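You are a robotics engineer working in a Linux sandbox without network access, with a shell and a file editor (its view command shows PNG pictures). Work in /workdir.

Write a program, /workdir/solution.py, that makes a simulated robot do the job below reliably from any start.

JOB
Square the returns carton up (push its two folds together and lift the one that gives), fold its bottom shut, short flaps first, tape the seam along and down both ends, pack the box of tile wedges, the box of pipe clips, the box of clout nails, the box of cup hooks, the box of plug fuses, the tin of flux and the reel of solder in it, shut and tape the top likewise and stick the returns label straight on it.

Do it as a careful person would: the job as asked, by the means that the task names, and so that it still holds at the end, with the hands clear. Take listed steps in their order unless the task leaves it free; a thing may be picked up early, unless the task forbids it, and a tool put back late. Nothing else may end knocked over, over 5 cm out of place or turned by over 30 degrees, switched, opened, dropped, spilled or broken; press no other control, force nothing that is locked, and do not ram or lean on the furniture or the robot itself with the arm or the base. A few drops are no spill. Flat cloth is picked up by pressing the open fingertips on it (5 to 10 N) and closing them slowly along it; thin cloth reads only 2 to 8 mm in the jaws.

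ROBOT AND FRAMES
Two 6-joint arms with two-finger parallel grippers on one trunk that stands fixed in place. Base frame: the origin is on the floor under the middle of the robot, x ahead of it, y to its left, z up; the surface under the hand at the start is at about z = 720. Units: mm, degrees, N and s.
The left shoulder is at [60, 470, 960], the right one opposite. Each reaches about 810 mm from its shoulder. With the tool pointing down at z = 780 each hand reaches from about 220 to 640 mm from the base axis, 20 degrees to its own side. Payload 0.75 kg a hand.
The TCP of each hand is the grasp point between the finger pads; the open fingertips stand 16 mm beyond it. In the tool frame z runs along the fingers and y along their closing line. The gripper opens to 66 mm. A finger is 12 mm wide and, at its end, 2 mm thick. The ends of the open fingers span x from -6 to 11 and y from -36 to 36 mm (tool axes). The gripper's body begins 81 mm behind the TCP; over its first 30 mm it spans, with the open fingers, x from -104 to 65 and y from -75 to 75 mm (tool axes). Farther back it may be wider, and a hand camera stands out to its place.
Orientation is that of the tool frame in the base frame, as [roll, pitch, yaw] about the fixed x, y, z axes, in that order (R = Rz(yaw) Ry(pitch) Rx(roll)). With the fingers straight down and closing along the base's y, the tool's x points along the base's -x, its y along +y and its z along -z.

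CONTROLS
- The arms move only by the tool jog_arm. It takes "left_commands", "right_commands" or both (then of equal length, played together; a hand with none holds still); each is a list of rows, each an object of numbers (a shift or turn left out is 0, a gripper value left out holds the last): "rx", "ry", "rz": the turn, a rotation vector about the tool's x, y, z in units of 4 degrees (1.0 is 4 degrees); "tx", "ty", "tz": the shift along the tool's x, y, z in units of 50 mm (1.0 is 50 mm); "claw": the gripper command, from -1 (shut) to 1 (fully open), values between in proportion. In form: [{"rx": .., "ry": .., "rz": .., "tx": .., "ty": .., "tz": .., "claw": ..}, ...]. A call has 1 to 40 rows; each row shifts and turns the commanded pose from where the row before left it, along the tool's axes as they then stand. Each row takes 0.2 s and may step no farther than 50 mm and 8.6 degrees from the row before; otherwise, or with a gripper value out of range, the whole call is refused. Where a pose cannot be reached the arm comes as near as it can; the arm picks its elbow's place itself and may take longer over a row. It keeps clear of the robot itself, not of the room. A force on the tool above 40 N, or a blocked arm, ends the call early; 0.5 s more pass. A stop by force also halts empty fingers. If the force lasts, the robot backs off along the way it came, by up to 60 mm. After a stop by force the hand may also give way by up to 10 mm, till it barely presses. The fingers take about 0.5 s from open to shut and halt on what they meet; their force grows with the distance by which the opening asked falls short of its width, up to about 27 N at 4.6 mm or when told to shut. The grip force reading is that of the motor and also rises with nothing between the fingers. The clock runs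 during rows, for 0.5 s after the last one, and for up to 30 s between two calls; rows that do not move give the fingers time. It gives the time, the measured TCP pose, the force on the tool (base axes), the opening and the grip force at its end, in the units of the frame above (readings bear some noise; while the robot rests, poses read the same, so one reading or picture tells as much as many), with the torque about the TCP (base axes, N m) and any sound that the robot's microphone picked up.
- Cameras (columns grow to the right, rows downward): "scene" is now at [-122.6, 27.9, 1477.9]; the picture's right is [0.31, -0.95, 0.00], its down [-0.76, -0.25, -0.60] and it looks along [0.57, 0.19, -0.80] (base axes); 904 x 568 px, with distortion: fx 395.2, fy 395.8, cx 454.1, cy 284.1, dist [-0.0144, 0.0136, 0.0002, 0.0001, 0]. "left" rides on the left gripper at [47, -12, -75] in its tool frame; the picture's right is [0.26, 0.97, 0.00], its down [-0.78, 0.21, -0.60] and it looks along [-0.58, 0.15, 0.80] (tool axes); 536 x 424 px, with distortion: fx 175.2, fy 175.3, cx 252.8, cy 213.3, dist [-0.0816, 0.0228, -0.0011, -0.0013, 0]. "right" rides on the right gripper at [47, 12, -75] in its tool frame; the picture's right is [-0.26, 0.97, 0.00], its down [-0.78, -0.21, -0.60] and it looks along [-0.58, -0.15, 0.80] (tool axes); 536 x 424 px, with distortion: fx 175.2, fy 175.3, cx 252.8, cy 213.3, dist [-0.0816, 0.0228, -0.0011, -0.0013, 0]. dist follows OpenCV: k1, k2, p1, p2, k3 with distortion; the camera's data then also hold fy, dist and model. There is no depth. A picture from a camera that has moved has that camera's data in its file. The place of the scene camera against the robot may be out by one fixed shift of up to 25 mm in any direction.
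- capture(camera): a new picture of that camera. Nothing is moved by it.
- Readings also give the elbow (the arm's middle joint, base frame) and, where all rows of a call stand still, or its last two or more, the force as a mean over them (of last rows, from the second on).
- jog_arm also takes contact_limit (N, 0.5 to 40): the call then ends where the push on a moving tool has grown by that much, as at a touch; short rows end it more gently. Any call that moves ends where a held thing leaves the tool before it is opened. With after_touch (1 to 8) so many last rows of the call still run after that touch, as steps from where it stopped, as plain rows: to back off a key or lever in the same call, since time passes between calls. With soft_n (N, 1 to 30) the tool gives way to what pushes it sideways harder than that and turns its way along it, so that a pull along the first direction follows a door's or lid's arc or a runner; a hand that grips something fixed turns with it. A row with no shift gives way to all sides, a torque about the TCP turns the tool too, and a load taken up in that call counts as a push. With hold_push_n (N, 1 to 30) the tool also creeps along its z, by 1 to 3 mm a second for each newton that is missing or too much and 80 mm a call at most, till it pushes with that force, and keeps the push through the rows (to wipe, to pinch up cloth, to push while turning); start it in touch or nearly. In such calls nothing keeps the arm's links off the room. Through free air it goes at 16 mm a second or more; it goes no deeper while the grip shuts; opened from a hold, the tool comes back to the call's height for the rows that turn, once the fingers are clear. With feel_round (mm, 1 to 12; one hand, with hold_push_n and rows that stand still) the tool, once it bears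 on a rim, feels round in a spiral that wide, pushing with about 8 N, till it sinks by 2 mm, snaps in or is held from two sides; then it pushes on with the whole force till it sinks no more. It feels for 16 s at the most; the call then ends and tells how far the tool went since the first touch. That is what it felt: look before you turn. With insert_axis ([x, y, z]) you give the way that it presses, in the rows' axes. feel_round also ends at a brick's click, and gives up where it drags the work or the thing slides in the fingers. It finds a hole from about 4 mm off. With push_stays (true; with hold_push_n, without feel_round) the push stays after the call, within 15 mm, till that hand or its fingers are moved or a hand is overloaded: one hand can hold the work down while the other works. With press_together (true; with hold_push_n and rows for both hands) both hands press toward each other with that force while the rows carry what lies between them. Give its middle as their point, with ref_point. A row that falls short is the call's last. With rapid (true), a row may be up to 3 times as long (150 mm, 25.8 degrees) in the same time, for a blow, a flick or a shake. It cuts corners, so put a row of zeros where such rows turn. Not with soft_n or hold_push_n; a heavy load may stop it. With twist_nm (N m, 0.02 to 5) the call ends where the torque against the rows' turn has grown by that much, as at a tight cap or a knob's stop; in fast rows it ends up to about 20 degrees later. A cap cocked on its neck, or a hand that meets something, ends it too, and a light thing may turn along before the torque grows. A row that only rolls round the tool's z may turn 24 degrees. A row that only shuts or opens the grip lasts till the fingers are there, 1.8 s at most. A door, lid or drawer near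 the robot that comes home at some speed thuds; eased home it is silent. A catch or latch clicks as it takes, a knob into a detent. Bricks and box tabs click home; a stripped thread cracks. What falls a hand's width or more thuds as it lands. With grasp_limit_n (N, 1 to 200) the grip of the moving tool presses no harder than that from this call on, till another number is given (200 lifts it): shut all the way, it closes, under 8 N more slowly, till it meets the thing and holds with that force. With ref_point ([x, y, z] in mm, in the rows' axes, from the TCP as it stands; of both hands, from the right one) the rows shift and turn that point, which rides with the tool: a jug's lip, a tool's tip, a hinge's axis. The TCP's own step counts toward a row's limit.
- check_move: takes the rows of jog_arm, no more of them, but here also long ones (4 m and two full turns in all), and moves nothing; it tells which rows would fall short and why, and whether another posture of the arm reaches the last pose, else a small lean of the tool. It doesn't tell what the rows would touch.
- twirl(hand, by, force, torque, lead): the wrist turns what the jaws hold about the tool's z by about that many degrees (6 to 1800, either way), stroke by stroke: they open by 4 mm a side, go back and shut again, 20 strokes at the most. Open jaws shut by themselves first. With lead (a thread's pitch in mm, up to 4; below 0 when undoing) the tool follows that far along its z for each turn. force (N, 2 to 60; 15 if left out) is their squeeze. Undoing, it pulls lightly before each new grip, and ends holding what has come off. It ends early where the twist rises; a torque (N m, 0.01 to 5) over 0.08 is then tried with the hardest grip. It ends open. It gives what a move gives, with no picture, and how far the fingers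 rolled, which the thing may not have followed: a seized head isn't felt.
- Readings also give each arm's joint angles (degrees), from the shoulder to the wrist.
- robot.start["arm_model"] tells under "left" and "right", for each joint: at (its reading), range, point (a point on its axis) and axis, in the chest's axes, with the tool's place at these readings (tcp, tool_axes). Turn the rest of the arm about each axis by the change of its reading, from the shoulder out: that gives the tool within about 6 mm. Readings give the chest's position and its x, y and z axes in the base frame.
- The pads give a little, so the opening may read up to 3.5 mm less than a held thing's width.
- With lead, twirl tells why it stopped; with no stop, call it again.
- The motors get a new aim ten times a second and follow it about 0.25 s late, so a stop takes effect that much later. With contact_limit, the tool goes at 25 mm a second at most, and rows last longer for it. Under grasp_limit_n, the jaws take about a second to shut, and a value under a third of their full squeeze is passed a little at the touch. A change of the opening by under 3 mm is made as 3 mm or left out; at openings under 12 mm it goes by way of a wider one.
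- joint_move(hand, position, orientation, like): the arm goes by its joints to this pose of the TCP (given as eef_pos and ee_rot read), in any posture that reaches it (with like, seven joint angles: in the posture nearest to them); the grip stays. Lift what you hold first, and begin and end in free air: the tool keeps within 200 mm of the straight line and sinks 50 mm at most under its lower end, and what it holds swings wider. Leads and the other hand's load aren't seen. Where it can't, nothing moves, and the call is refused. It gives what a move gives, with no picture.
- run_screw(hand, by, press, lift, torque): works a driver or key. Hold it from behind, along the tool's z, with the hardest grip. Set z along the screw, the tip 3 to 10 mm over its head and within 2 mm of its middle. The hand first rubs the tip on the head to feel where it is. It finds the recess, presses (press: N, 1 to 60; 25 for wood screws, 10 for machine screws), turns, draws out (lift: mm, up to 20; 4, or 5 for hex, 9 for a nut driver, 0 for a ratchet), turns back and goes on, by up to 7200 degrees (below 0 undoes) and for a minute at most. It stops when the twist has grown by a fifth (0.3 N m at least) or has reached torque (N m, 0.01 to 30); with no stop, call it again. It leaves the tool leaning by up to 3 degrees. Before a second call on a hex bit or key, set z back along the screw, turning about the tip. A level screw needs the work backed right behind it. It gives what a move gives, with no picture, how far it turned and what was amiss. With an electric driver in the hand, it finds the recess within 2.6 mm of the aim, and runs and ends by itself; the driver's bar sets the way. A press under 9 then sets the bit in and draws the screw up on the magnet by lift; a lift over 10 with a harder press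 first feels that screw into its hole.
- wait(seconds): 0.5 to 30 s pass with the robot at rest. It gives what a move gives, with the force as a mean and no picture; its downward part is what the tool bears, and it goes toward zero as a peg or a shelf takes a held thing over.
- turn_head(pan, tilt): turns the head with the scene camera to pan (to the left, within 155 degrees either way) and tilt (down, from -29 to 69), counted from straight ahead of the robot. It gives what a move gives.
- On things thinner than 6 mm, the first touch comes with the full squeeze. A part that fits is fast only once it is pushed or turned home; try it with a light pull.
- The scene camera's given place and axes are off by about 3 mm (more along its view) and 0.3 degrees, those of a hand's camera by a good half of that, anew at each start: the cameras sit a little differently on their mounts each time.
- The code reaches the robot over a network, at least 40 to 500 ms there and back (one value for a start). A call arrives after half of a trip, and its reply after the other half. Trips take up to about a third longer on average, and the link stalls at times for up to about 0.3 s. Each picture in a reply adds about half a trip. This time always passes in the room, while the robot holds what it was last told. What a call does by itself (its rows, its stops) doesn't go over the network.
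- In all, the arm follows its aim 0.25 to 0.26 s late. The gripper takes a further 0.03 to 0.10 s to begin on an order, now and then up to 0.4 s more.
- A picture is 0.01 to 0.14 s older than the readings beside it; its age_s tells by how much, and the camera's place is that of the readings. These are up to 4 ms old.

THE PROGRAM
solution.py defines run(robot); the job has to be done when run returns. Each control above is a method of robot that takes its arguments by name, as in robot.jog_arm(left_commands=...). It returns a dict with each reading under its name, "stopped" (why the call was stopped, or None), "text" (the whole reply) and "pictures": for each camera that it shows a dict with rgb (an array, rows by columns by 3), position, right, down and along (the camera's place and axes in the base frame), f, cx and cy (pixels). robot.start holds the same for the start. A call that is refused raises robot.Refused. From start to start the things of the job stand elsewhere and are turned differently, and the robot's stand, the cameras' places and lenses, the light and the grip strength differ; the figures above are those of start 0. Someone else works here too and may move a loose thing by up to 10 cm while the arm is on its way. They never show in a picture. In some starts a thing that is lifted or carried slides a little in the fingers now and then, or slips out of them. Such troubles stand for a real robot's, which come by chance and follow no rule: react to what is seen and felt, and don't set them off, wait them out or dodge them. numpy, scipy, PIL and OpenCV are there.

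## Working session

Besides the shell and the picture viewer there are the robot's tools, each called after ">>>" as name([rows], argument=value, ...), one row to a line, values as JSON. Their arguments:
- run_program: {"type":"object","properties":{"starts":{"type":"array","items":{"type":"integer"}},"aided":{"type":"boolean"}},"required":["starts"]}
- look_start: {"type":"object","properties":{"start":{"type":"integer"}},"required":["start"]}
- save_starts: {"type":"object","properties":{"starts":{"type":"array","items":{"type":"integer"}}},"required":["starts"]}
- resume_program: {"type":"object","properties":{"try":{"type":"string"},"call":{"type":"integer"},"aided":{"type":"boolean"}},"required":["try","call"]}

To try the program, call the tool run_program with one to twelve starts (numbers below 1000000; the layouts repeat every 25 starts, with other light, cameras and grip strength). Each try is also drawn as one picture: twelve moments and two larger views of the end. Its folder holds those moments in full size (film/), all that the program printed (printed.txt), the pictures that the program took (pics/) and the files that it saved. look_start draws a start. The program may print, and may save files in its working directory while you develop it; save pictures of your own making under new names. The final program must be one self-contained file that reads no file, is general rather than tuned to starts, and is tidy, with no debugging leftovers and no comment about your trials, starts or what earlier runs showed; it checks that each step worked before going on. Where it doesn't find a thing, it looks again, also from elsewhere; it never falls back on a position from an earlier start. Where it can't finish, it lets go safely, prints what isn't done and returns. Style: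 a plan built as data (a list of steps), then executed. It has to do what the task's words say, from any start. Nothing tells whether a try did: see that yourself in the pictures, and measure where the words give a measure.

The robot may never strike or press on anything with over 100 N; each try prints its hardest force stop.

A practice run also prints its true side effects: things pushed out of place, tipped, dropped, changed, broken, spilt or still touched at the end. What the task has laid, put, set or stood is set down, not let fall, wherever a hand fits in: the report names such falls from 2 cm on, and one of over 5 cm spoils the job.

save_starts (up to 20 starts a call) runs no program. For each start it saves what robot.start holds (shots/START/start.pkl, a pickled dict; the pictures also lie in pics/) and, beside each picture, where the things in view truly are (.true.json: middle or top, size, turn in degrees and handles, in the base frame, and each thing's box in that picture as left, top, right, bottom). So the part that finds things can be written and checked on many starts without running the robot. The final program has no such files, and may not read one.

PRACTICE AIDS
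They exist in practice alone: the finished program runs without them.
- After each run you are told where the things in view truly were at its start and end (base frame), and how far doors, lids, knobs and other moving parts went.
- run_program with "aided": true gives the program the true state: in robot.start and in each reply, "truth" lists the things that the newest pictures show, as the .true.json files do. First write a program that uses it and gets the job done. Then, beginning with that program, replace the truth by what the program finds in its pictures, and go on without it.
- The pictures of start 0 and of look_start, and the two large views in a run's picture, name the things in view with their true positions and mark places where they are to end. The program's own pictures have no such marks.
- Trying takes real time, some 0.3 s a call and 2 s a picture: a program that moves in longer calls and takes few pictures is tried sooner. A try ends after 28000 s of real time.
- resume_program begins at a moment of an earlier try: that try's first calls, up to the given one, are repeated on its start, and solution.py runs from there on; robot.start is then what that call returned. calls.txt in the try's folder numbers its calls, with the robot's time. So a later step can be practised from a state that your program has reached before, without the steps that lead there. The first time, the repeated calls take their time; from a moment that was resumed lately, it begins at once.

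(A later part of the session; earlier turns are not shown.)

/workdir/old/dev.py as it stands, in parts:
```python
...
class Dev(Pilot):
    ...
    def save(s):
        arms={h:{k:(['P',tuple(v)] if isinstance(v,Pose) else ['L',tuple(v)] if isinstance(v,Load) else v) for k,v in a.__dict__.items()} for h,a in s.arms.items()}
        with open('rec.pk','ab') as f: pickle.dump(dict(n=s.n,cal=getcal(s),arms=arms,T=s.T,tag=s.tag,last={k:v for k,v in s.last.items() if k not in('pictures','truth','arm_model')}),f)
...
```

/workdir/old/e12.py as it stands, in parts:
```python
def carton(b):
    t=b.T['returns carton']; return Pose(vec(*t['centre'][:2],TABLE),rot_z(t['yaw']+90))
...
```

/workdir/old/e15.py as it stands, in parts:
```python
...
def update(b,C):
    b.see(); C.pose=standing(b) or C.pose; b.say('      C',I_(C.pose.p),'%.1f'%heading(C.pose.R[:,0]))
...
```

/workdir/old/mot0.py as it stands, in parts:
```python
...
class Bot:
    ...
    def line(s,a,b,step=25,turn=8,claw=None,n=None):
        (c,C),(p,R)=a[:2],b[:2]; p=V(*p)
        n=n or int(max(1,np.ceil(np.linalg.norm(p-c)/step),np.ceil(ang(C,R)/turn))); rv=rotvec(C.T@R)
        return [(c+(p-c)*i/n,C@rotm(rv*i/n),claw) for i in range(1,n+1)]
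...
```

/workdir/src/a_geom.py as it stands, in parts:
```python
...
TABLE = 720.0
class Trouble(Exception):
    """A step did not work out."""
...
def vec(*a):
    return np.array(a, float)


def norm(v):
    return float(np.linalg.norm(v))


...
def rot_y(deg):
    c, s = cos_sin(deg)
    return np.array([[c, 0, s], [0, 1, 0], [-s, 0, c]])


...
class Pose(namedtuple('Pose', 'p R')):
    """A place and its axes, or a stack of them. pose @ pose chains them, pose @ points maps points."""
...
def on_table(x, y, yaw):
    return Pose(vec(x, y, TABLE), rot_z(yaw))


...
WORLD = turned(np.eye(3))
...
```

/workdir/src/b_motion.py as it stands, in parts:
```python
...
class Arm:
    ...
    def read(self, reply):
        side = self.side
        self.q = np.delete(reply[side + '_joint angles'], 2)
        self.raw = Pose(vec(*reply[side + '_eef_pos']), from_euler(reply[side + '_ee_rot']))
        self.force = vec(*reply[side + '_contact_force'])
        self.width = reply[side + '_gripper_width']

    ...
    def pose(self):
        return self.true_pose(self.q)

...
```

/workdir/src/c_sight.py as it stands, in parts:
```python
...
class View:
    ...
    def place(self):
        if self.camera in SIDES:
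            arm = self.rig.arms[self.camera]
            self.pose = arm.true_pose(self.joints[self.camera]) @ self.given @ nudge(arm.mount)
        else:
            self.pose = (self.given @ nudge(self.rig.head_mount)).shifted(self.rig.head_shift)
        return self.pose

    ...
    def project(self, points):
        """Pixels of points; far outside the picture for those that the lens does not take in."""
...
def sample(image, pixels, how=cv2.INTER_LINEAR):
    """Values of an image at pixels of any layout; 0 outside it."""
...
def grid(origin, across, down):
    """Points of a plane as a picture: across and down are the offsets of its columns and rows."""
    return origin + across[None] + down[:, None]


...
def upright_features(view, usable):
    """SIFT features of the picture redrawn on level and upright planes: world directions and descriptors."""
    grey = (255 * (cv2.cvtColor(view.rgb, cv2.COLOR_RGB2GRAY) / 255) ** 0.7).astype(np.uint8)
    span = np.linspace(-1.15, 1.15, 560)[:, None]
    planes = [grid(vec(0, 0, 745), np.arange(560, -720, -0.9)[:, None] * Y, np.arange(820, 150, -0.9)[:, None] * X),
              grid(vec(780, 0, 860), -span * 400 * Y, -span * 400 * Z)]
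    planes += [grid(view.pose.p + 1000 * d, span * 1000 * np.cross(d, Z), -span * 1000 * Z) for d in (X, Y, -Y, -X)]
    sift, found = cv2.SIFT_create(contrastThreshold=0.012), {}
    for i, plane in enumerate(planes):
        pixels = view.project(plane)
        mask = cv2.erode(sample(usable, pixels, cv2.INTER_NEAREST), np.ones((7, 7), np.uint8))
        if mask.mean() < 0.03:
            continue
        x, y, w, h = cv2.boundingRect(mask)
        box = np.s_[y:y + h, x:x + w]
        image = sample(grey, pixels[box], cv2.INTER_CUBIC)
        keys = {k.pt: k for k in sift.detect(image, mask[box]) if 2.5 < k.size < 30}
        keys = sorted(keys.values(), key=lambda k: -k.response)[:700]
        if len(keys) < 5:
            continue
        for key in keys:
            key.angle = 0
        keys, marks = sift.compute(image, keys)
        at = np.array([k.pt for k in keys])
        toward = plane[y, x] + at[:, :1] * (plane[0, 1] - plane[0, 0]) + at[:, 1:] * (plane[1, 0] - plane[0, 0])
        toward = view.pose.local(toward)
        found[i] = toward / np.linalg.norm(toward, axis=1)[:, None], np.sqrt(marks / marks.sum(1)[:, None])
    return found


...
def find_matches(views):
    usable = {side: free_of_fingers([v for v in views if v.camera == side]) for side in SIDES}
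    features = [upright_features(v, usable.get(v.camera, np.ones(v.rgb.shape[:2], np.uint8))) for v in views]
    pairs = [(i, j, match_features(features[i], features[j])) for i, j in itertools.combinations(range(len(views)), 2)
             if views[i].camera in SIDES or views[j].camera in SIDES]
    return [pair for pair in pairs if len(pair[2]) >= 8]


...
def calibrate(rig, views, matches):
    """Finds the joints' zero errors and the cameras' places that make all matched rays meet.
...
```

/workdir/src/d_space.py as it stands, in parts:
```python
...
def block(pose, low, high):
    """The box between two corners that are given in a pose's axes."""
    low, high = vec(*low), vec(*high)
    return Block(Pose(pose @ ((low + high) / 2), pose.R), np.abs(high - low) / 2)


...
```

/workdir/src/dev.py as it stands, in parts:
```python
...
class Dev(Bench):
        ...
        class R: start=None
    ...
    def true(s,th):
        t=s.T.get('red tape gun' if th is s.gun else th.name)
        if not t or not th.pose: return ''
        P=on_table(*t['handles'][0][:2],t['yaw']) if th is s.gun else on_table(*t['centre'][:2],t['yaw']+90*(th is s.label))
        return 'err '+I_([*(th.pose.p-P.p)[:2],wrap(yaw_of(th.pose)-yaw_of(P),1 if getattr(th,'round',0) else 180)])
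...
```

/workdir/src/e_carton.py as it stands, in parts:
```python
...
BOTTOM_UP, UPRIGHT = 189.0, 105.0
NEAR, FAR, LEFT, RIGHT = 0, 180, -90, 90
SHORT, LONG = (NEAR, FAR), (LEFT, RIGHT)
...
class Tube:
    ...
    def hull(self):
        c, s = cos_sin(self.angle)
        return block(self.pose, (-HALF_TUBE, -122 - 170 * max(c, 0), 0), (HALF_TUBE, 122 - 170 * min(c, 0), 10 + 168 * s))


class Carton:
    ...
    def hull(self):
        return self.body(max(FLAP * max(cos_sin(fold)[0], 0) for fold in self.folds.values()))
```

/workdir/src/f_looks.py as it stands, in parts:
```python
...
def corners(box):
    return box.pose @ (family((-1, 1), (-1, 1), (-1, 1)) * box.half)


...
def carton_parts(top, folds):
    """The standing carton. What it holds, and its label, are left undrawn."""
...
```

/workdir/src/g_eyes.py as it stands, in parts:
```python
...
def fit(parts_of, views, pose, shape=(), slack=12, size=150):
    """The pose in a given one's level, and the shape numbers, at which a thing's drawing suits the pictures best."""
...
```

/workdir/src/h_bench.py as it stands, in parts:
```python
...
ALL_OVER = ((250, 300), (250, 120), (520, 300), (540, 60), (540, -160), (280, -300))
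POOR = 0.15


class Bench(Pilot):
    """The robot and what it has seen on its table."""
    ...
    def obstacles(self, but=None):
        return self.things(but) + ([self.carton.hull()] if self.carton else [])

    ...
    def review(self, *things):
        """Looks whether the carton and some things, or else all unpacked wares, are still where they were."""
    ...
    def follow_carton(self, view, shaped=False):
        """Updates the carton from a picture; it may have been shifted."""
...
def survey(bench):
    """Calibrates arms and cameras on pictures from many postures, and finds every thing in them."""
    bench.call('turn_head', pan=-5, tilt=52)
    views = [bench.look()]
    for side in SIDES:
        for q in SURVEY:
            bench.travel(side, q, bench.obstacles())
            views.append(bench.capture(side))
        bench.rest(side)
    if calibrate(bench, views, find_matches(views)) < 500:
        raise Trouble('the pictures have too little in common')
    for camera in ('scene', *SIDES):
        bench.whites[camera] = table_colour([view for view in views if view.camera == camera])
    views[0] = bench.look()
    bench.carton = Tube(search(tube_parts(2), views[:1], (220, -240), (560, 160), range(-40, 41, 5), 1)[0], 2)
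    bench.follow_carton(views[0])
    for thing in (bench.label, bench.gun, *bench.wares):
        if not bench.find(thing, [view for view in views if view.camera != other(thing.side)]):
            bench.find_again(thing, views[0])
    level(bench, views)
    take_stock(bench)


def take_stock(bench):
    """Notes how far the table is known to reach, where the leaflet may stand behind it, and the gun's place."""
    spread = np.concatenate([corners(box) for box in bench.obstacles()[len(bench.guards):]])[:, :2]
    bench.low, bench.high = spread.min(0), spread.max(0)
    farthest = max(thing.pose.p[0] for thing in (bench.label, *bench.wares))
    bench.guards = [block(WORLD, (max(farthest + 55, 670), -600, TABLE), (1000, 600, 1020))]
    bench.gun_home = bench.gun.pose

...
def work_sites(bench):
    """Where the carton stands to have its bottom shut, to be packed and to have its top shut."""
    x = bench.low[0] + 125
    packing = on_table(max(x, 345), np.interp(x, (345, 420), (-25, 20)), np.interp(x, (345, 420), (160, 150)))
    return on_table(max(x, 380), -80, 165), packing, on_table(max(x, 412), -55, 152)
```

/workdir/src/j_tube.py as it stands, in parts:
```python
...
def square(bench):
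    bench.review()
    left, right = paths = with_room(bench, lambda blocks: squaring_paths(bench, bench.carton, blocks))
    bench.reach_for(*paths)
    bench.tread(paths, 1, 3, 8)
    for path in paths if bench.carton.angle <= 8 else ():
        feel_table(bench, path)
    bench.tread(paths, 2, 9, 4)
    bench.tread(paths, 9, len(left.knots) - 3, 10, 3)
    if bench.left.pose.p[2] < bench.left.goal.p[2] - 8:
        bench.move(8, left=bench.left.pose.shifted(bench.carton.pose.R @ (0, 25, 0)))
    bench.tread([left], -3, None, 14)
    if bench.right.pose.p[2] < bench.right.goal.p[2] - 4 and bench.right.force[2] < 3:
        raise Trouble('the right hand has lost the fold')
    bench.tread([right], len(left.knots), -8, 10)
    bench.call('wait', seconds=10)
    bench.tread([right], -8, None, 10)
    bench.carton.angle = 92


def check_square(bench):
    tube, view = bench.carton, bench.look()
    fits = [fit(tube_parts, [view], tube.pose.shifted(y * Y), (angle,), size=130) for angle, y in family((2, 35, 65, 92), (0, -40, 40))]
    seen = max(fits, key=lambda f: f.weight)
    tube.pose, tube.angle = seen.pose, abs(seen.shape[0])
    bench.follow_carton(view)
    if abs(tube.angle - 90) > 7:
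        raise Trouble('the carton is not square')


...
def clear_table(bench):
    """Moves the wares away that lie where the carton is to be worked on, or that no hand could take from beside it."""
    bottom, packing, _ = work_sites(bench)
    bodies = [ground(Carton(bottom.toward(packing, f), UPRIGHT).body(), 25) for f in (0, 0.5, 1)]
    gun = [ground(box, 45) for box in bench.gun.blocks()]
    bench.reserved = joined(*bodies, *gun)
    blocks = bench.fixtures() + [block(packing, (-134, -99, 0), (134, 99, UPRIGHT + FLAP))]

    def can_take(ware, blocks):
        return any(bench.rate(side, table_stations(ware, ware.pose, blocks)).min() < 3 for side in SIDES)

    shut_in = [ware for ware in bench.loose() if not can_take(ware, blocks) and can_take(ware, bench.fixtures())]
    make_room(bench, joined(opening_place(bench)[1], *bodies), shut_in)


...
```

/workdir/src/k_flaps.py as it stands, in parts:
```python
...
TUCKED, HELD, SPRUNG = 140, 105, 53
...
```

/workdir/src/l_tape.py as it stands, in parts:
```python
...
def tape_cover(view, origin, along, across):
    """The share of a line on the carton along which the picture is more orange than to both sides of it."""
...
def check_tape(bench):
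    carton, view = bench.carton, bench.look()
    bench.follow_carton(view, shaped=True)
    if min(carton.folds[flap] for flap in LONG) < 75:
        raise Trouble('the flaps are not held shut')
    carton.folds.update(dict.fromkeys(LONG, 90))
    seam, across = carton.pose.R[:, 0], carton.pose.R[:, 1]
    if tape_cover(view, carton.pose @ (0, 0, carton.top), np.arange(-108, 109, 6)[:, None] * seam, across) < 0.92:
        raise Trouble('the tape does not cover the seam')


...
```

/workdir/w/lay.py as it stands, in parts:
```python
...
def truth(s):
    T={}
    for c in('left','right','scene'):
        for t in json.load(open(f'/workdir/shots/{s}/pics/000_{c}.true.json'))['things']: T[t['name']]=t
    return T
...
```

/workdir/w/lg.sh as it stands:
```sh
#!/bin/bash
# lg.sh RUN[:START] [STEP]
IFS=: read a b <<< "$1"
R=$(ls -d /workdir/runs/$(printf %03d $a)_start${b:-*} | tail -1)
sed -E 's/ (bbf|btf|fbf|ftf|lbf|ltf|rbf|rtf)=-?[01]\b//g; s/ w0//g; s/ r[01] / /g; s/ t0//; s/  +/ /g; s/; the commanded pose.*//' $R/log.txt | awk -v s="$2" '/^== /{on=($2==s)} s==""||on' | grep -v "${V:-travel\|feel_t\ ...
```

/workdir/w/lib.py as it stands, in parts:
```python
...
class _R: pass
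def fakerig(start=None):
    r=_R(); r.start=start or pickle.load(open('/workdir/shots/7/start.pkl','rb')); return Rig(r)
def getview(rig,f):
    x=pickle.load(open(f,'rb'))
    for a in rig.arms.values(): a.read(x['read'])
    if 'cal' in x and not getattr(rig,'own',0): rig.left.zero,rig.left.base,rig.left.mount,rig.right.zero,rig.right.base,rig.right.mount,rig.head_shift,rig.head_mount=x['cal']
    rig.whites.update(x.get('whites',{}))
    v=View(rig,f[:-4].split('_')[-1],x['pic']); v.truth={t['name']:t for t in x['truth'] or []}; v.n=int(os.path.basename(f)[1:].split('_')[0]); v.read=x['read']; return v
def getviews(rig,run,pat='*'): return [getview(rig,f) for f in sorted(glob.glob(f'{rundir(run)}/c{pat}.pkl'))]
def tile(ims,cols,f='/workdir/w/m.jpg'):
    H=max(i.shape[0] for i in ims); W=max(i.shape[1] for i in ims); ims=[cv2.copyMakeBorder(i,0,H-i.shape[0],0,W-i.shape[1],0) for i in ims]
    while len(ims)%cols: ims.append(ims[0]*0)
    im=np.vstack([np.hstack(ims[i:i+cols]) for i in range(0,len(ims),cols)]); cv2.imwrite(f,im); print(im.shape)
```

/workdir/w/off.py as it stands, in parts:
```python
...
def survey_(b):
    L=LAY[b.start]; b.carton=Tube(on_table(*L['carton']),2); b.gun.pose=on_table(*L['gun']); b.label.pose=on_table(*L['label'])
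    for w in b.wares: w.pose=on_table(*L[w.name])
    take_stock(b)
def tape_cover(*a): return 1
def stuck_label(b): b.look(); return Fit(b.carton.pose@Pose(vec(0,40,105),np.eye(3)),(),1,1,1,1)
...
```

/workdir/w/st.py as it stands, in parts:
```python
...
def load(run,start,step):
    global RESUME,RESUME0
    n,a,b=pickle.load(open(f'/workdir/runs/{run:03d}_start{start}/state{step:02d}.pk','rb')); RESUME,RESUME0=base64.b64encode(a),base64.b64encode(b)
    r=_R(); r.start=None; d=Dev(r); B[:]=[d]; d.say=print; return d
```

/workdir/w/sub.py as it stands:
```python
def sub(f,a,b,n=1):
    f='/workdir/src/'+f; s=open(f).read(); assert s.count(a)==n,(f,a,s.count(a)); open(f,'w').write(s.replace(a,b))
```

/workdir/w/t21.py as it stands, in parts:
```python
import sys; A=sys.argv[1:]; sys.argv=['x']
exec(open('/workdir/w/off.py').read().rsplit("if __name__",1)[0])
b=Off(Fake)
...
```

```bash
cd /workdir; cat w/lib.py; cat w/st.py; python3 - <<'Q'
import json,glob
names=set()
for f in glob.glob('/workdir/shots/*/pics/*.true.json'):
    d=json.load(open(f)); d=d if isinstance(d,list) else d.get('things',d)
    for t in d: names.add(t['name'])
print(sorted(n for n in names if 'carton' not in n))
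Q
ls w
```

```text
import glob,pickle,sys,os
for f in sorted(glob.glob('/workdir/src/[a-z]_*.py')): exec(compile(open(f).read(),f,'exec'))
np.set_printoptions(linewidth=200,suppress=True,precision=2)
def rundir(run): return run if isinstance(run,str) else sorted(glob.glob(f'/workdir/runs/{int(run):03d}_*'))[-1]
def recs(run):
    f=open(rundir(run)+'/rec.pk','rb')
    while True:
        try: yield pickle.load(f)
        except EOFError: return
class _R: pass
def fakerig(start=None):
    r=_R(); r.start=start or pickle.load(open('/workdir/shots/7/start.pkl','rb')); return Rig(r)
def getview(rig,f):
    x=pickle.load(open(f,'rb'))
    for a in rig.arms.values(): a.read(x['read'])
    if 'cal' in x and not getattr(rig,'own',0): rig.left.zero,rig.left.base,rig.left.mount,rig.right.zero,rig.right.base,rig.right.mount,rig.head_shift,rig.head_mount=x['cal']
    rig.whites.update(x.get('whites',{}))
    v=View(rig,f[:-4].split('_')[-1],x['pic']); v.truth={t['name']:t for t in x['truth'] or []}; v.n=int(os.path.basename(f)[1:].split('_')[0]); v.read=x['read']; return v
def getviews(rig,run,pat='*'): return [getview(rig,f) for f in sorted(glob.glob(f'{rundir(run)}/c{pat}.pkl'))]
def tile(ims,cols,f='/workdir/w/m.jpg'):
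    H=max(i.shape[0] for i in ims); W=max(i.shape[1] for i in ims); ims=[cv2.copyMakeBorder(i,0,H-i.shape[0],0,W-i.shape[1],0) for i in ims]
    while len(ims)%cols: ims.append(ims[0]*0)
    im=np.vstack([np.hstack(ims[i:i+cols]) for i in range(0,len(ims),cols)]); cv2.imwrite(f,im); print(im.shape)
# load(run,start,step) -> Dev bench at that state (offline)
exec(open('/workdir/w/lib.py').read())
import base64
LAST=ONCE=0; RESUME=RESUME0=b''
os.chdir('/workdir/w/dry'); exec(open('/workdir/src/dev.py').read())
def load(run,start,step):
    global RESUME,RESUME0
    n,a,b=pickle.load(open(f'/workdir/runs/{run:03d}_start{start}/state{step:02d}.pk','rb')); RESUME,RESUME0=base64.b64encode(a),base64.b64encode(b)
    r=_R(); r.start=None; d=Dev(r); B[:]=[d]; d.say=print; return d
['box of clout nails', 'box of cup hooks', 'box of pipe clips', 'box of plug fuses', 'box of tile wedges', 'reel of solder', 'returns label', 'tin of flux']
all0.jpg
all18.jpg
all9.jpg
b.sh
ba.py
boxfit.py
caldesign.py
caldesign2.py
caltest.py
cloud.pk
cm.py
col.py
dr.py
dry
dry.py
dry2.py
ends.py
feat.py
fm.py
jfit.py
kp.py
lay.py
layouts.pk
lg.sh
lib.py
m.jpg
m.png
m1.jpg
m2.jpg
mklay.py
mont.py
off.py
off.txt
s1.txt
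s2.txt
sag.py
sag2.py
sites.py
sites2.py
sites3.py
slots.py
st.py
sub.py
sum.py
surv.py
t1.py
t10.py
t11.py
t12.py
t13.py
t14.py
t15.pk
t15.py
t16.py
t17.py
t18.py
t2.py
t20.py
t21.py
t3.py
t4.py
t5.py
t6.py
t7.py
t8.py
t9.py
trail.py
vis.py
z.py
```

```bash
cd /workdir; cat > w/t22.py <<'Q'
# replay the survey of a run offline from its pictures
exec(open('/workdir/w/lib.py').read())
import time,resource
d=f'/workdir/runs/{sys.argv[1]}'
r=_R(); r.start=pickle.load(open('/workdir/shots/7/start.pkl','rb')); b=Bench(r); b.own=1
views=[v for v in getviews(b,d) if v.n<=56]
def T(s): print(s,'%.0f s %.0f MB'%(time.process_time(),resource.getrusage(0).ru_maxrss/1e3),flush=True)
T('loaded'); m=find_matches(views); T('matches %d'%sum(len(x[2]) for x in m)); print(calibrate(b,views,m)); T('cal')
Q
export OMP_NUM_THREADS=1 OPENBLAS_NUM_THREADS=1; timeout 300 python3 w/t22.py 085_start112; free -m; grep -h "^== " runs/085_start100/log.txt | awk '{print $(NF-1),$NF}' | tr '\n' ' '
```

```text
loaded 1 s 118 MB
matches 16847 25 s 447 MB
12265
cal 27 s 447 MB
               total        used        free      shared  buff/cache   available
Mem:            3984         360        2991          13         863        3624
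Swap:              0           0           0
t=0 cpu=1 t=145 cpu=72 t=237 cpu=76 t=263 cpu=78 t=458 cpu=82 t=491 cpu=85 t=631 cpu=89 t=839 cpu=97 t=888 cpu=99 t=921 cpu=100 t=967 cpu=101 t=1001 cpu=103 t=1037 cpu=104 t=1071 cpu=105 t=1106 cpu=107 t=1141 cpu=108 t=1169 cpu=109 t=1303 cpu=112 t=1418 cpu=115 t=1507 cpu=116 t=1538 cpu=117 t=1538 cpu=118 
```

```bash
cd /workdir; cat > w/t23.py <<'Q'
exec(open('/workdir/w/lib.py').read())
ims=[]
for d in sorted(glob.glob('/workdir/runs/085_*')+glob.glob('/workdir/runs/083_*')+glob.glob('/workdir/runs/081_start9')):
    rig=fakerig(); vs=[f for f in sorted(glob.glob(d+'/c05[7-9]_scene.pkl'))]
    if not vs: continue
    v=getview(rig,vs[0]); k=2.6
    im=sample(v.rgb,v.project(grid(vec(0,0,720),np.arange(520,-560,-k)[:,None]*Y,np.arange(880,480,-k)[:,None]*X)))[:,:,::-1].copy()
    im=(255*(im/255.)**.7).astype(np.uint8)
    for x in (600,700,800): cv2.line(im,(0,int((880-x)/k)),(im.shape[1],int((880-x)/k)),(0,255,255),1)
    far=max(t['centre'][0] for n,t in v.truth.items() if 'of' in n) if v.truth else 0
    cv2.putText(im,d.split('start')[1]+' %d'%far,(300,150),0,0.5,(0,255,0),1); ims.append(im)
tile(ims,3)
Q
python3 w/t23.py
```

```text
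(924, 1248, 3)
```

View /workdir/w/m.jpg

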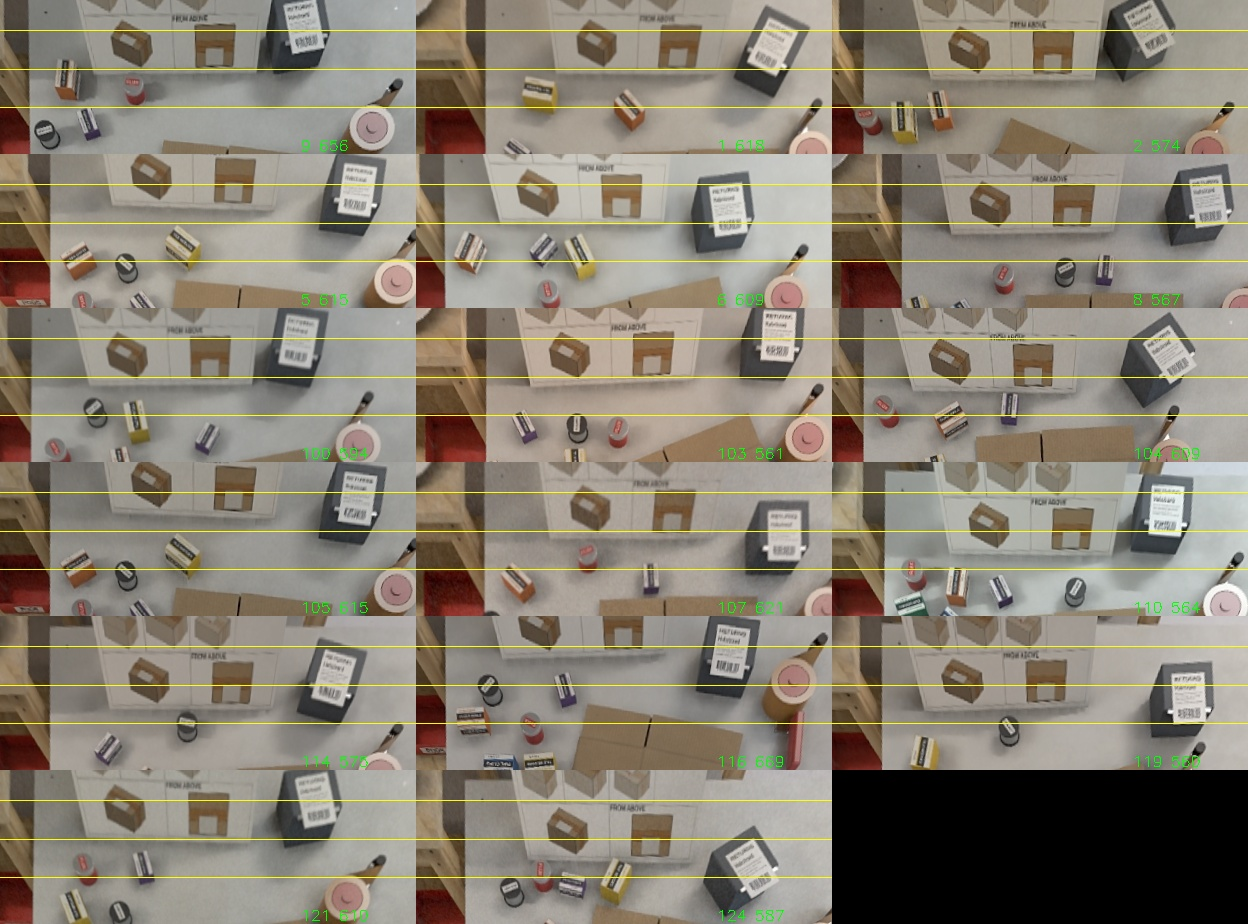

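```bash
cd /workdir; python3 - <<'Q'
exec(open('/workdir/w/sub.py').read())
sub('c_sight.py','''    planes = [grid(vec(0, 0, 745), np.arange(560, -720, -0.9)[:, None] * Y, np.arange(820, 150, -0.9)[:, None] * X),
              grid(vec(780, 0, 860), -span * 400 * Y, -span * 400 * Z)]
''','''    planes = [grid(vec(0, y, 745), np.arange(0, -450, -0.9)[:, None] * Y, np.arange(820, 150, -0.9)[:, None] * X)
              for y in (560, 145, -270)] + [grid(vec(780, 0, 860), -span * 400 * Y, -span * 400 * Z)]
''')
sub('c_sight.py','[:700]','[:300 if i < 3 else 700]')
Q
cat > w/t22.py <<'Q'
# replay the survey of a run offline from its pictures
exec(open('/workdir/w/lib.py').read())
import time,resource
def job(name):
    d=f'/workdir/runs/{name}'
    r=_R(); r.start=pickle.load(open('/workdir/shots/7/start.pkl','rb')); b=Bench(r); b.own=1
    views=[v for v in getviews(b,d) if v.n<=56]
    m=find_matches(views); n=calibrate(b,views,m)
    P=[]
    for i,j,p in m:
        A,B_=views[i].pose,views[j].pose; a,c=p[:,0]@A.R.T,p[:,1]@B_.R.T; nn=np.cross(a,c); s2=(nn**2).sum(1); L=B_.p-A.p
        t=(np.cross(L,c)*nn).sum(1)/s2; ok=(s2>0.15**2)&(np.abs(nn@L)/np.sqrt(s2)<2.5)&(t>50); P.append((A.p+t[:,None]*a)[ok])
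    P=np.concatenate(P); np.save(f'/workdir/w/dry/{name}.npy',P)
    old=pickle.load(open(sorted(glob.glob(d+'/c05[7-9]_scene.pkl'))[0],'rb'))['cal']
    print(name,n,len(P),'%.0f s %.0f MB'%(time.process_time(),resource.getrusage(0).ru_maxrss/1e3),'dzero',np.abs(old[0]-b.left.zero).max().round(2),np.abs(old[3]-b.right.zero).max().round(2),'dbase',old[1]-b.left.base,old[4]-b.right.base,flush=True)
import multiprocessing as mp
mp.Pool(2).map(job,sys.argv[1:],1)
Q
export OMP_NUM_THREADS=1 OPENBLAS_NUM_THREADS=1; timeout 500 python3 w/t22.py 085_start103 085_start119 085_start116 085_start110; python3 - <<'Q'
import numpy as np,cv2
ims=[]
for n in ('103','119','116','110'):
    P=np.load(f'/workdir/w/dry/085_start{n}.npy'); im=np.full((300,620,3),255,np.uint8)
    for x,y,z in P[(P[:,0]>500)&(P[:,0]<1000)&(P[:,2]>690)&(P[:,2]<1150)]:
        if -150<y<330: cv2.circle(im,(int((x-500)*.6),int((1150-z)*.6)),0,(0,0,0))
        if z>765: cv2.circle(im,(int(460-y*.3),int((1000-x)*.6)),0,(200,0,0))
    for x in (600,700,800): cv2.line(im,(int((x-500)*.6),280),(int((x-500)*.6),300),(0,0,255))
    ims.append(im)
cv2.imwrite('/workdir/w/m.jpg',np.vstack([np.hstack(ims[:2]),np.hstack(ims[2:])]))
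Q
```

```text
085_start119 11320 6737 27 s 280 MB dzero 0.01 0.01 dbase [ 0.01 -0.02 -0.03] [-0.01  0.02  0.03]
085_start103 14091 9223 28 s 275 MB dzero 0.0 0.0 dbase [ 0.    0.06 -0.01] [ 0.   -0.05  0.01]
085_start116 13677 7990 54 s 280 MB dzero 0.03 0.01 dbase [-0.03 -0.05  0.24] [ 0.03  0.05 -0.24]
085_start110 12231 7757 54 s 275 MB dzero 0.01 0.01 dbase [ 0.04 -0.05  0.03] [-0.04  0.06 -0.03]
```

View /workdir/w/m.jpg

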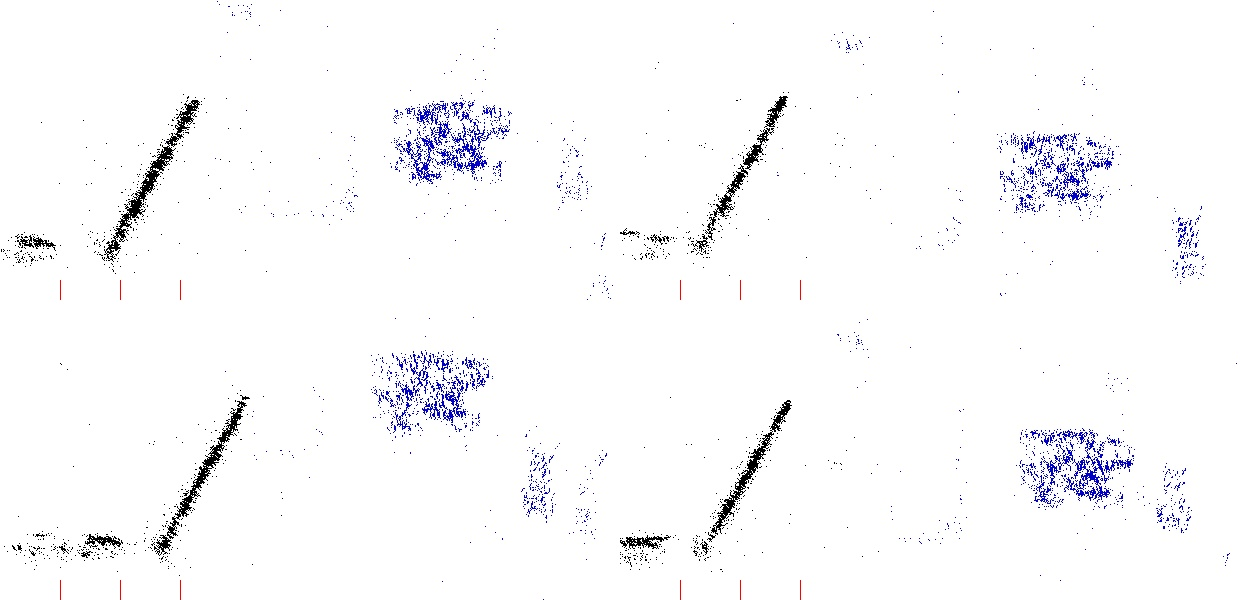

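```bash
cd /workdir; python3 - <<'Q'
exec(open('/workdir/w/sub.py').read())
s=open('/workdir/src/c_sight.py').read()
s+='''

def triangulated(views, matches):
    """The places of the matched spots that two cameras see from well apart."""
    spots = []
    for i, j, pairs in matches:
        first, second = views[i].pose, views[j].pose
        a, b, line = pairs[:, 0] @ first.R.T, pairs[:, 1] @ second.R.T, second.p - first.p
        normal = np.cross(a, b)
        sine = np.linalg.norm(normal, axis=1) + 1e-9
        depth = (np.cross(line, b) * normal).sum(1) / sine ** 2
        spots.append((first.p + depth[:, None] * a)[(sine > 0.15) & (np.abs(normal @ line) < 2.5 * sine) & (depth > 50)])
    return np.concatenate(spots)
'''
open('/workdir/src/c_sight.py','w').write(s)
sub('h_bench.py','''    if calibrate(bench, views, find_matches(views)) < 500:
''','''    matches = find_matches(views)
    if calibrate(bench, views, matches) < 500:
''')
sub('h_bench.py','''    take_stock(bench)


def take_stock(bench):
    """Notes how far the table is known to reach, where the leaflet may stand behind it, and the gun's place."""
    spread = np.concatenate([corners(box) for box in bench.obstacles()[len(bench.guards):]])[:, :2]
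    bench.low, bench.high = spread.min(0), spread.max(0)
    farthest = max(thing.pose.p[0] for thing in (bench.label, *bench.wares))
    bench.guards = [block(WORLD, (max(farthest + 55, 670), -600, TABLE), (1000, 600, 1020))]
''','''    take_stock(bench, triangulated(views, matches))


def take_stock(bench, spots):
    """Notes the gun's place, how far the table is known to reach and, from spots on it, where the leaflet leans."""
    spread = np.concatenate([corners(box) for box in bench.obstacles()[len(bench.guards):]])[:, :2]
    x, _, z = spots[np.all(np.abs(spots - (800, 100, 880)) < (240, 200, 100), axis=1)].T
    foot = np.median(x - (z - TABLE) * math.tan(math.radians(LEAFLET_LEAN))) if len(x) > 30 else spread[:, 0].max() - 60
    bench.low, bench.high = spread.min(0), vec(foot - 15, spread[:, 1].max())
    bench.guards = [block(Pose(vec(foot - 10, 0, TABLE), rot_y(LEAFLET_LEAN)), (0, bench.label.pose.p[1] + 90, 0), (200, 600, 330))]
''')
sub('h_bench.py','POOR = 0.15\n','POOR, LEAFLET_LEAN = 0.15, 30\n')
sub('j_tube.py','''    bottom, packing, _ = work_sites(bench)
    bodies''','''    bench.review()
    bottom, packing, _ = work_sites(bench)
    bodies''')
s=open('/workdir/w/off.py').read()
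s=s.replace("    take_stock(b)\n","    take_stock(b,np.tile([max(632,max(w.pose.p[0] for w in b.wares)+60,corners(b.carton.hull())[:,0].max()+40)+92.4,100,880],(40,1)))\n")
open('/workdir/w/off.py','w').write(s)
Q
w/lg.sh 85:114 6 | grep -v "^[0-9]* \(tape\|take_gun\|put_back\)" | head -22| cut -c1-170; w/lg.sh 85:124 6 | grep "carton\|cover\|!!" | head -8;  sed -n 30,88p src/f_looks.py
```

```text
== 6 tape the bottom n=138 t=473 cpu=87
 [139s] C 406,0,856 y164 t90 bbf=53 bw=92 lbf=92 rbf=89
 carton 382,-82,164 -> 383,-82,164 q0.85
 hand sees tape gun q0.59 300,-479,9 -> 310,-477,9 err 12,3,0
 [173s] C 406,0,856 y164 t90 bbf=90 bw=92 lbf=92 rbf=90
 carton 383,-82,164 -> 383,-83,164 62,108 q0.87
!! tape the bottom: the flaps are not held shut
 [174s] C 406,0,856 y164 t90 bbf=90 bw=92 lbf=92 rbf=90
 carton 383,-83,164 -> 383,-83,164 q0.87
 hand sees tape gun q0.56 300,-479,9 -> 307,-474,10 err 11,3,1
 [206s] C 406,0,856 y164 t90 bbf=90 bw=92 lbf=92 rbf=90
 carton 383,-83,164 -> 383,-83,164 63,105 q0.87
!! tape the bottom: the flaps are not held shut
 [207s] C 406,0,856 y164 t90 bbf=90 bw=92 lbf=92 rbf=90
 carton 383,-83,164 -> 384,-83,164 q0.87
 hand sees tape gun q0.58 300,-479,9 -> 307,-478,9 err 12,3,0
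 [239s] C 406,0,856 y164 t90 bbf=90 bw=92 lbf=92 rbf=90
 carton 384,-83,164 -> 384,-83,165 62,109 q0.87
!! tape the bottom: the flaps are not held shut
 [240s] C 406,0,856 y164 t90 bbf=90 bw=92 lbf=92 rbf=90
 carton 384,-83,165 -> 384,-83,164 q0.87
 hand sees tape gun q0.55 300,-479,9 -> 303,-477,10 err 9,2,1
 carton 382,-89,164 -> 382,-89,164 q0.83
 carton 382,-89,164 -> 382,-91,164 65,105 q0.86
!! tape the bottom: the flaps are not held shut
 carton 382,-91,164 -> 382,-90,164 q0.86
 carton 382,-90,164 -> 383,-88,164 66,106 q0.86
!! tape the bottom: the flaps are not held shut
 carton 383,-88,164 -> 383,-88,164 q0.86
 carton 383,-88,164 -> 384,-88,164 65,108 q0.86


def box_parts(size, paint):
    """A small box: coloured ends, and a white top and sides with a dark band along them."""
    length, width, top = size
    ends = (-length / 2, length / 2)
    return [Part(paint, family(ends, (-width / 2, width / 2), (0, top))),
            *(Part(name, family(ends, (s * width / 2,), (f * top, top - f * top)), s * Y)
              for s in (1, -1) for name, f in ((None, 0), ('dim', 0.3))),
            Part(None, plate(length, width, top), Z), Part('pale', plate(length - 4, width - 4, top), Z),
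            Part(None, plate(length, 0.52 * width, top), Z), Part('dim', plate(length, 0.4 * width, top), Z)]


def tin_parts(size, paint):
    radius, top = size[0] / 2, size[2]
    return [Part(paint, drum(0, 0, radius, (0, top - 6))), Part(None, drum(0, 0, radius, (top - 6, top))),
            Part(paint, plate(33, 17, top), Z)]


def reel_parts(size, paint):
    radius, top = size[0] / 2, size[2]
    return [Part(paint, drum(0, 0, radius, (0, 2))), Part(None, drum(0, 0, radius - 3, (2, top - 2))),
            Part(paint, drum(0, 0, radius, (top - 2, top))), Part(None, plate(40, 16, top))]


def amid_table(parts):
    """A thing's parts with a strip of bare table round them."""
    outline = cv2.convexHull(np.concatenate([part.points for part in parts])[:, :2].astype(np.float32))[:, 0]
    feet = np.pad(outline, ((0, 0), (0, 1)))[:, None]
    return [Part(paint, (feet + drum(0, 0, reach, (0,))[::2]).reshape(-1, 3)) for paint, reach in (('table', 22), (None, 9))] + parts


# The gun lies on its side; its axes start on the table under the handle, with x toward the nose.
GUN_LIFT = 29.0
GUN_PARTS = [Part('red', family((-58, 68), (-11, 11), (14, 44))), Part('dim', drum(235, -34, 11, (4, 54))),
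             Part('tape', drum(131, 25, 54, (4, 54))), Part(None, drum(131, 25, 53, (54,))),
             Part('red', drum(131, 25, 37, (55,)))]
# The label's axes start under its middle, with x toward the feeder that it stands out from.
LABEL_LIFT = 75.0
LABEL_PARTS = [Part('dark', family((-25, 83), (-59, 59), (0, LABEL_LIFT - 1))), Part('pale', plate(114, 76, LABEL_LIFT), Z),
               Part(None, plate(100, 64, LABEL_LIFT), Z)]


def tube_parts(angle):
    """The carton lying open-ended on its front wall, with its side walls raised by an angle toward -y."""
    c, s = cos_sin(abs(angle))
    ring = np.array([(120, 2), (-120, 2), (-120 - 170 * c - 2 * s, 6 + 170 * s), (120 - 170 * c + 2 * s, 6 + 170 * s)])
    return [Part('card', np.array([(x, y, z + dz) for x in (-reach, reach) for y, z in (ring[i - 1], ring[i]) for dz in (-2, 2)]))
            for i, reach in enumerate((133, 137, 133, 137))]


def carton_parts(top, folds):
    """The standing carton. What it holds, and its label, are left undrawn."""
    carton = Carton(WORLD, top)
    parts = [Part('card', family((-HALF_LENGTH, HALF_LENGTH), (-HALF_WIDTH, HALF_WIDTH), (0, top - 2)))]
    for flap, fold in folds.items():
        half = HALF_WIDTH - 2 if flap in SHORT else HALF_LENGTH - 1
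        parts.append(Part('card', carton.flap(flap, min(fold, 90)) @ family((0,), (-half, half), (0, FLAP - 2))))
    return parts + [Part(None, family((-100, 100), (-68, 68), (25, top)))] * (top == UPRIGHT)
```

```bash
cd /workdir; grep -h "hand sees tape gun" runs/085*/log.txt | cut -c22-; cat > w/t24.py <<'Q'
exec(open('/workdir/w/lib.py').read())
import re
for d in sorted(glob.glob('/workdir/runs/085_*')):
    L=open(d+'/log.txt').read().split('== ')
    for blk in L:
        if not re.match(r'(6|17) ',blk): continue
        top=BOTTOM_UP if blk[0]=='6' else UPRIGHT; o=[]
        for n,tr,p in re.findall(r'\[(\d+)s\] (.*)\n\s+carton \S+ -> (\S+)',blk)[:2]:
            rig=fakerig(); v=getview(rig,f'{d}/c{int(n):03d}_scene.pkl'); P=on_table(*map(float,p.split(',')))
            W=[fit(lambda:carton_parts(top,{NEAR:90,FAR:90,LEFT:a,RIGHT:b}),[v],P,slack=4,size=200).weight for a,b in((90,90),(53,90),(90,53),(53,53))]
            cov=tape_cover(v,P@(0,0,top),np.arange(-108,109,6)[:,None]*P.R[:,0],P.R[:,1])
            o.append(f"{re.findall(r'b[bt]f=(..)',tr)[-1:]} {(100*(np.array(W[1:])/W[0]-1)).round(1)} cov{cov:.2f}")
        print(d[-3:],blk[:2],*o)
Q
python3 w/t24.py
```

```text
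 q0.56 364,-446,18 -> 373,-443,19 err 6,4,1
 q0.54 372,-442,17 -> 376,-442,18 err 0,2,0
 q0.50 364,-446,18 -> 369,-442,17 err 1,2,1
 q0.62 336,-420,27 -> 342,-416,28 err 1,4,1
 q0.63 331,-412,26 -> 336,-408,26 err 0,3,1
 q0.56 374,-516,8 -> 383,-516,9 err 8,2,1
 q0.54 366,-515,6 -> 374,-515,7 err 6,3,1
 q0.54 328,-549,6 -> 332,-546,6 err 0,2,1
 q0.59 300,-479,9 -> 310,-477,9 err 12,3,0
 q0.56 300,-479,9 -> 307,-474,10 err 11,3,1
 q0.58 300,-479,9 -> 307,-478,9 err 12,3,0
 q0.55 300,-479,9 -> 303,-477,10 err 9,2,1
 q0.63 253,-523,3 -> 269,-519,3 err 12,2,1
 q0.61 247,-531,4 -> 262,-530,4 err 11,3,0
 q0.69 244,-521,3 -> 262,-520,4 err 13,2,1
 q0.60 240,-520,3 -> 254,-520,3 err 10,2,0
100 6  ['2 '] [1.8 1.7 3.4] cov0.16 ['1 '] [1.7 1.8 3.5] cov0.14
100 17 ['53'] [1.9 5.1 7.6] cov0.03 [] [ -5.9  -9.4 -14. ] cov1.00
104 6  ['1 '] [1.6 1.1 2.7] cov0.19 ['1 '] [-1.9 -2.5 -4.6] cov0.97
104 17 ['53'] [0.4 4.8 6.3] cov0.03 [] [ -5.   -8.4 -14. ] cov1.00
105 6  ['1 '] [1.9 1.2 3. ] cov0.24 ['1 '] [-1.1 -2.8 -3.9] cov0.97
105 17 ['53'] [1.7 4.2 6.1] cov0.03 ['90'] [ -5.4  -9.1 -14.6] cov1.00
107 6  ['1 '] [1.7 1.2 3. ] cov0.24 ['1 '] [2.2 1.2 3.4] cov0.27
114 6  ['1 '] [1.7 0.9 2.7] cov0.27 ['1 '] [ 0.7 -2.6 -2. ] cov1.00
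124 6  ['2 '] [1.9 1.4 3.1] cov0.22 ['2 '] [ 0.7 -2.5 -1.9] cov1.00
```

```bash
cd /workdir; python3 - <<'Q'
exec(open('/workdir/w/sub.py').read())
sub('l_tape.py','''    bench.follow_carton(view, shaped=True)
    if min(carton.folds[flap] for flap in LONG) < 75:
        raise Trouble('the flaps are not held shut')
    carton.folds.update(dict.fromkeys(LONG, 90))
''','''    bench.follow_carton(view)
''')
sub('l_tape.py','''< 0.92:
''','''< 0.9:
        carton.folds.update(dict.fromkeys(LONG, SPRUNG))
''')
Q
V='grip [LR]\|^ \[[0-9]*[slr]\]$' w/lg.sh 85:100 6 | grep -v "travel L" | head -36 | cut -c1-130; echo;  V='grip [LR]\|^ \[[0-9]*[slr]\]$' w/lg.sh 85:107 6 | grep -v "travel L" | head -24 | cut -c1-150
```

```text
== 6 tape the bottom n=179 t=631 cpu=89
 [180s] C 408,6,856 y165 t90 bbf=53 btf=2 bw=92 lbf=93 rbf=89
 carton 383,-78,165 -> 383,-78,165 q0.86
183 tape L 280,-52,925 e 0,-2,3 F 0,-2,20 w66
184 travel R 415,-428,810 e 2,3,-1 F 0,0,1
 hand sees tape gun q0.56 364,-446,18 -> 373,-443,19 err 6,4,1
187 take_gun R 422,-425,741 e 1,1,1 F -5,0,9 w50
189 take_gun R 422,-425,809 e 1,1,-1 F 3,-2,-6 w22
191 travel R 559,-117,1043 e 1,0,3 F -5,-3,-5 w22
192 tape R 550,-113,1035 e 1,2,-2 r2 F 11,2,-3 w22
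194 tape R 342,-67,1068 e -4,3,-9 r2 F 1,3,1 w22
!! tape the bottom: the tape has not caught on the carton
195 back_out L 276,-52,989 e -3,-2,-10 F -1,-1,-7 w66
197 back_out R 344,-66,1116 e -1,4,-2 F 2,2,-5 w22
198 travel R 415,-428,823 e 3,3,4 F 0,-1,-3 w22
199 put_back R 432,-427,765 e 20,3,25 r5 F -12,-2,37 w22
 TROUBLE stopped in row 1 (right hand): the force on the tool passed its limit at 40 N (the readings are from after the stop)
200 put_back R 433,-427,765 e 0,0,0 F -1,0,4 w22
202 back_out R 413,-431,821 e 1,0,1 F 2,-1,-2 w38
203 travel R 311,-474,1055 e -1,-1,3 F 1,0,-1 w38
 [205s] C 409,7,856 y165 t90 bbf=52 bw=92 lbf=93 rbf=89
 carton 383,-78,165 -> 384,-77,165 q0.86
207 tape L 281,-51,925 e 1,-2,3 F 0,-1,19 w66
208 travel R 424,-429,811 e 3,-2,0 F 1,0,2 w38
 hand sees tape gun q0.54 372,-442,17 -> 376,-442,18 err 0,2,0
211 take_gun R 425,-426,741 e 0,0,0 F -4,-1,7 w50
213 take_gun R 425,-426,809 e 0,0,-1 F 3,-1,-7 w22
215 travel R 560,-117,1044 e 2,-1,4 F -5,-2,-5 w22
216 tape R 549,-114,1034 e 0,-1,-4 r2 F 10,2,-4 w22
218 tape R 342,-65,1074 e -5,3,-3 F 2,3,4 w22 heard:rip, rip, rip heard:rip
219 tape L 281,-51,925 e 1,-3,3 F -1,1,7 w66
220 tape L 279,-49,957 e -1,0,-6 F 1,-1,-2 w66
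221 tape L 272,25,968 e 2,-2,-4 F 1,-4,-1
223 tape L 428,-8,926 e 3,-2,3 F 2,-2,21
225 tape R 119,7,1008 e 3,0,-2 F -6,1,-2 w22 heard:rip, rip, rip, rip, rip, rip heard:rip
227 tape R 153,-3,1121 e 1,1,-2 F 1,2,-6 w22 heard:rip, snap

== 6 tape the bottom n=177 t=598 cpu=93
 [178s] C 413,-2,856 y164 t90 bbf=53 bw=91 lbf=94 rbf=88
 carton 383,-84,164 -> 384,-84,164 q0.83
181 tape L 281,-52,917 e 2,1,-3 F 0,-3,16 w66
182 travel R 382,-544,815 e 3,0,4 F 1,0,1
 hand sees tape gun q0.54 328,-549,6 -> 332,-546,6 err 0,2,1
185 take_gun R 382,-539,743 e -1,2,2 F -1,1,3 w50
187 take_gun R 384,-541,810 e 1,-1,0 F 3,-1,-6 w22
 TROUBLE stopped in row 8 (right hand): the held thing left the tool
189 travel R 558,-124,1050 e 0,0,0 F 2,0,0
!! tape the bottom: stopped in row 8 (right hand): the held thing left the tool
190 back_out L 279,-55,1029 e 0,-2,32 r4 F 0,-1,-3 w66
194 back_out R 383,-542,814 e 4,2,4 F 3,-1,-2
195 travel R 310,-475,1053 e -1,0,1 F 1,0,-1
 [197s] C 413,-2,856 y164 t90 bbf=54 bw=92 lbf=94 lw=88 rbf=89
 carton 384,-84,164 -> 384,-84,164 q0.83
 find tape gun 1 False 
198 travel R 560,-248,805 e 1,5,-1 F -6,-2,0
201 travel R 310,-473,1054 e -1,2,1 F 2,0,2 w66
 find tape gun 2 False 
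214 travel R 474,-267,807 e 1,2,1 F -4,-1,1 w66
216 travel R 311,-476,1052 e 0,-1,0 F 3,0,0 w66
217 travel R 262,-336,880 e -1,-1,1 F -1,0,1 w66
219 travel R 313,-478,1052 e 1,-3,-1 F 0,0,-2 w66
```

```bash
cd /workdir; ls runs/085_start107 | tr '\n' ' ' | cut -c300-900; python3 - <<'Q'
exec(open('/workdir/w/lib.py').read())
rig=fakerig(); d='/workdir/runs/085_start107'
vs=[v for v in getviews(rig,d) if v.n>=197][:8]
ims=[]
for v in vs[:6]:
    im=(255*(v.rgb[:,:,::-1]/255.)**.7).astype(np.uint8); im=cv2.resize(im[:,150:750] if v.camera=='scene' else im,(420,332)); cv2.putText(im,f'{v.n}{v.camera}',(3,14),0,.5,(0,255,255)); ims.append(im)
    print(v.n,[(t['centre'],t['yaw'],t.get('tilt')) for n,t in v.truth.items() if 'gun' in n])
tile(ims,3)
Q
```

```text
pkl c049_right.pkl c051_right.pkl c053_right.pkl c055_right.pkl c057_scene.pkl c058_scene.pkl c061_left.pkl c070_scene.pkl c073_right.pkl c082_scene.pkl c083_scene.pkl c084_scene.pkl c085_scene.pkl c086_scene.pkl c108_scene.pkl c111_left.pkl c120_scene.pkl c139_scene.pkl c140_scene.pkl c150_scene.pkl c151_scene.pkl c162_scene.pkl c167_scene.pkl c176_scene.pkl c177_scene.pkl c178_scene.pkl c184_right.pkl c197_scene.pkl c200_right.pkl c203_left.pkl c206_left.pkl c209_left.pkl c212_left.pkl c215_right.pkl c218_right.pkl c220_scene.pkl c222_right.pkl c225_left.pkl c228_left.pkl c231_left.pkl c234_l
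197 []
200 [([687.0, -127.0, 749.0], 108.0, 0)]
203 []
206 []
209 []
212 []
(664, 1260, 3)
```

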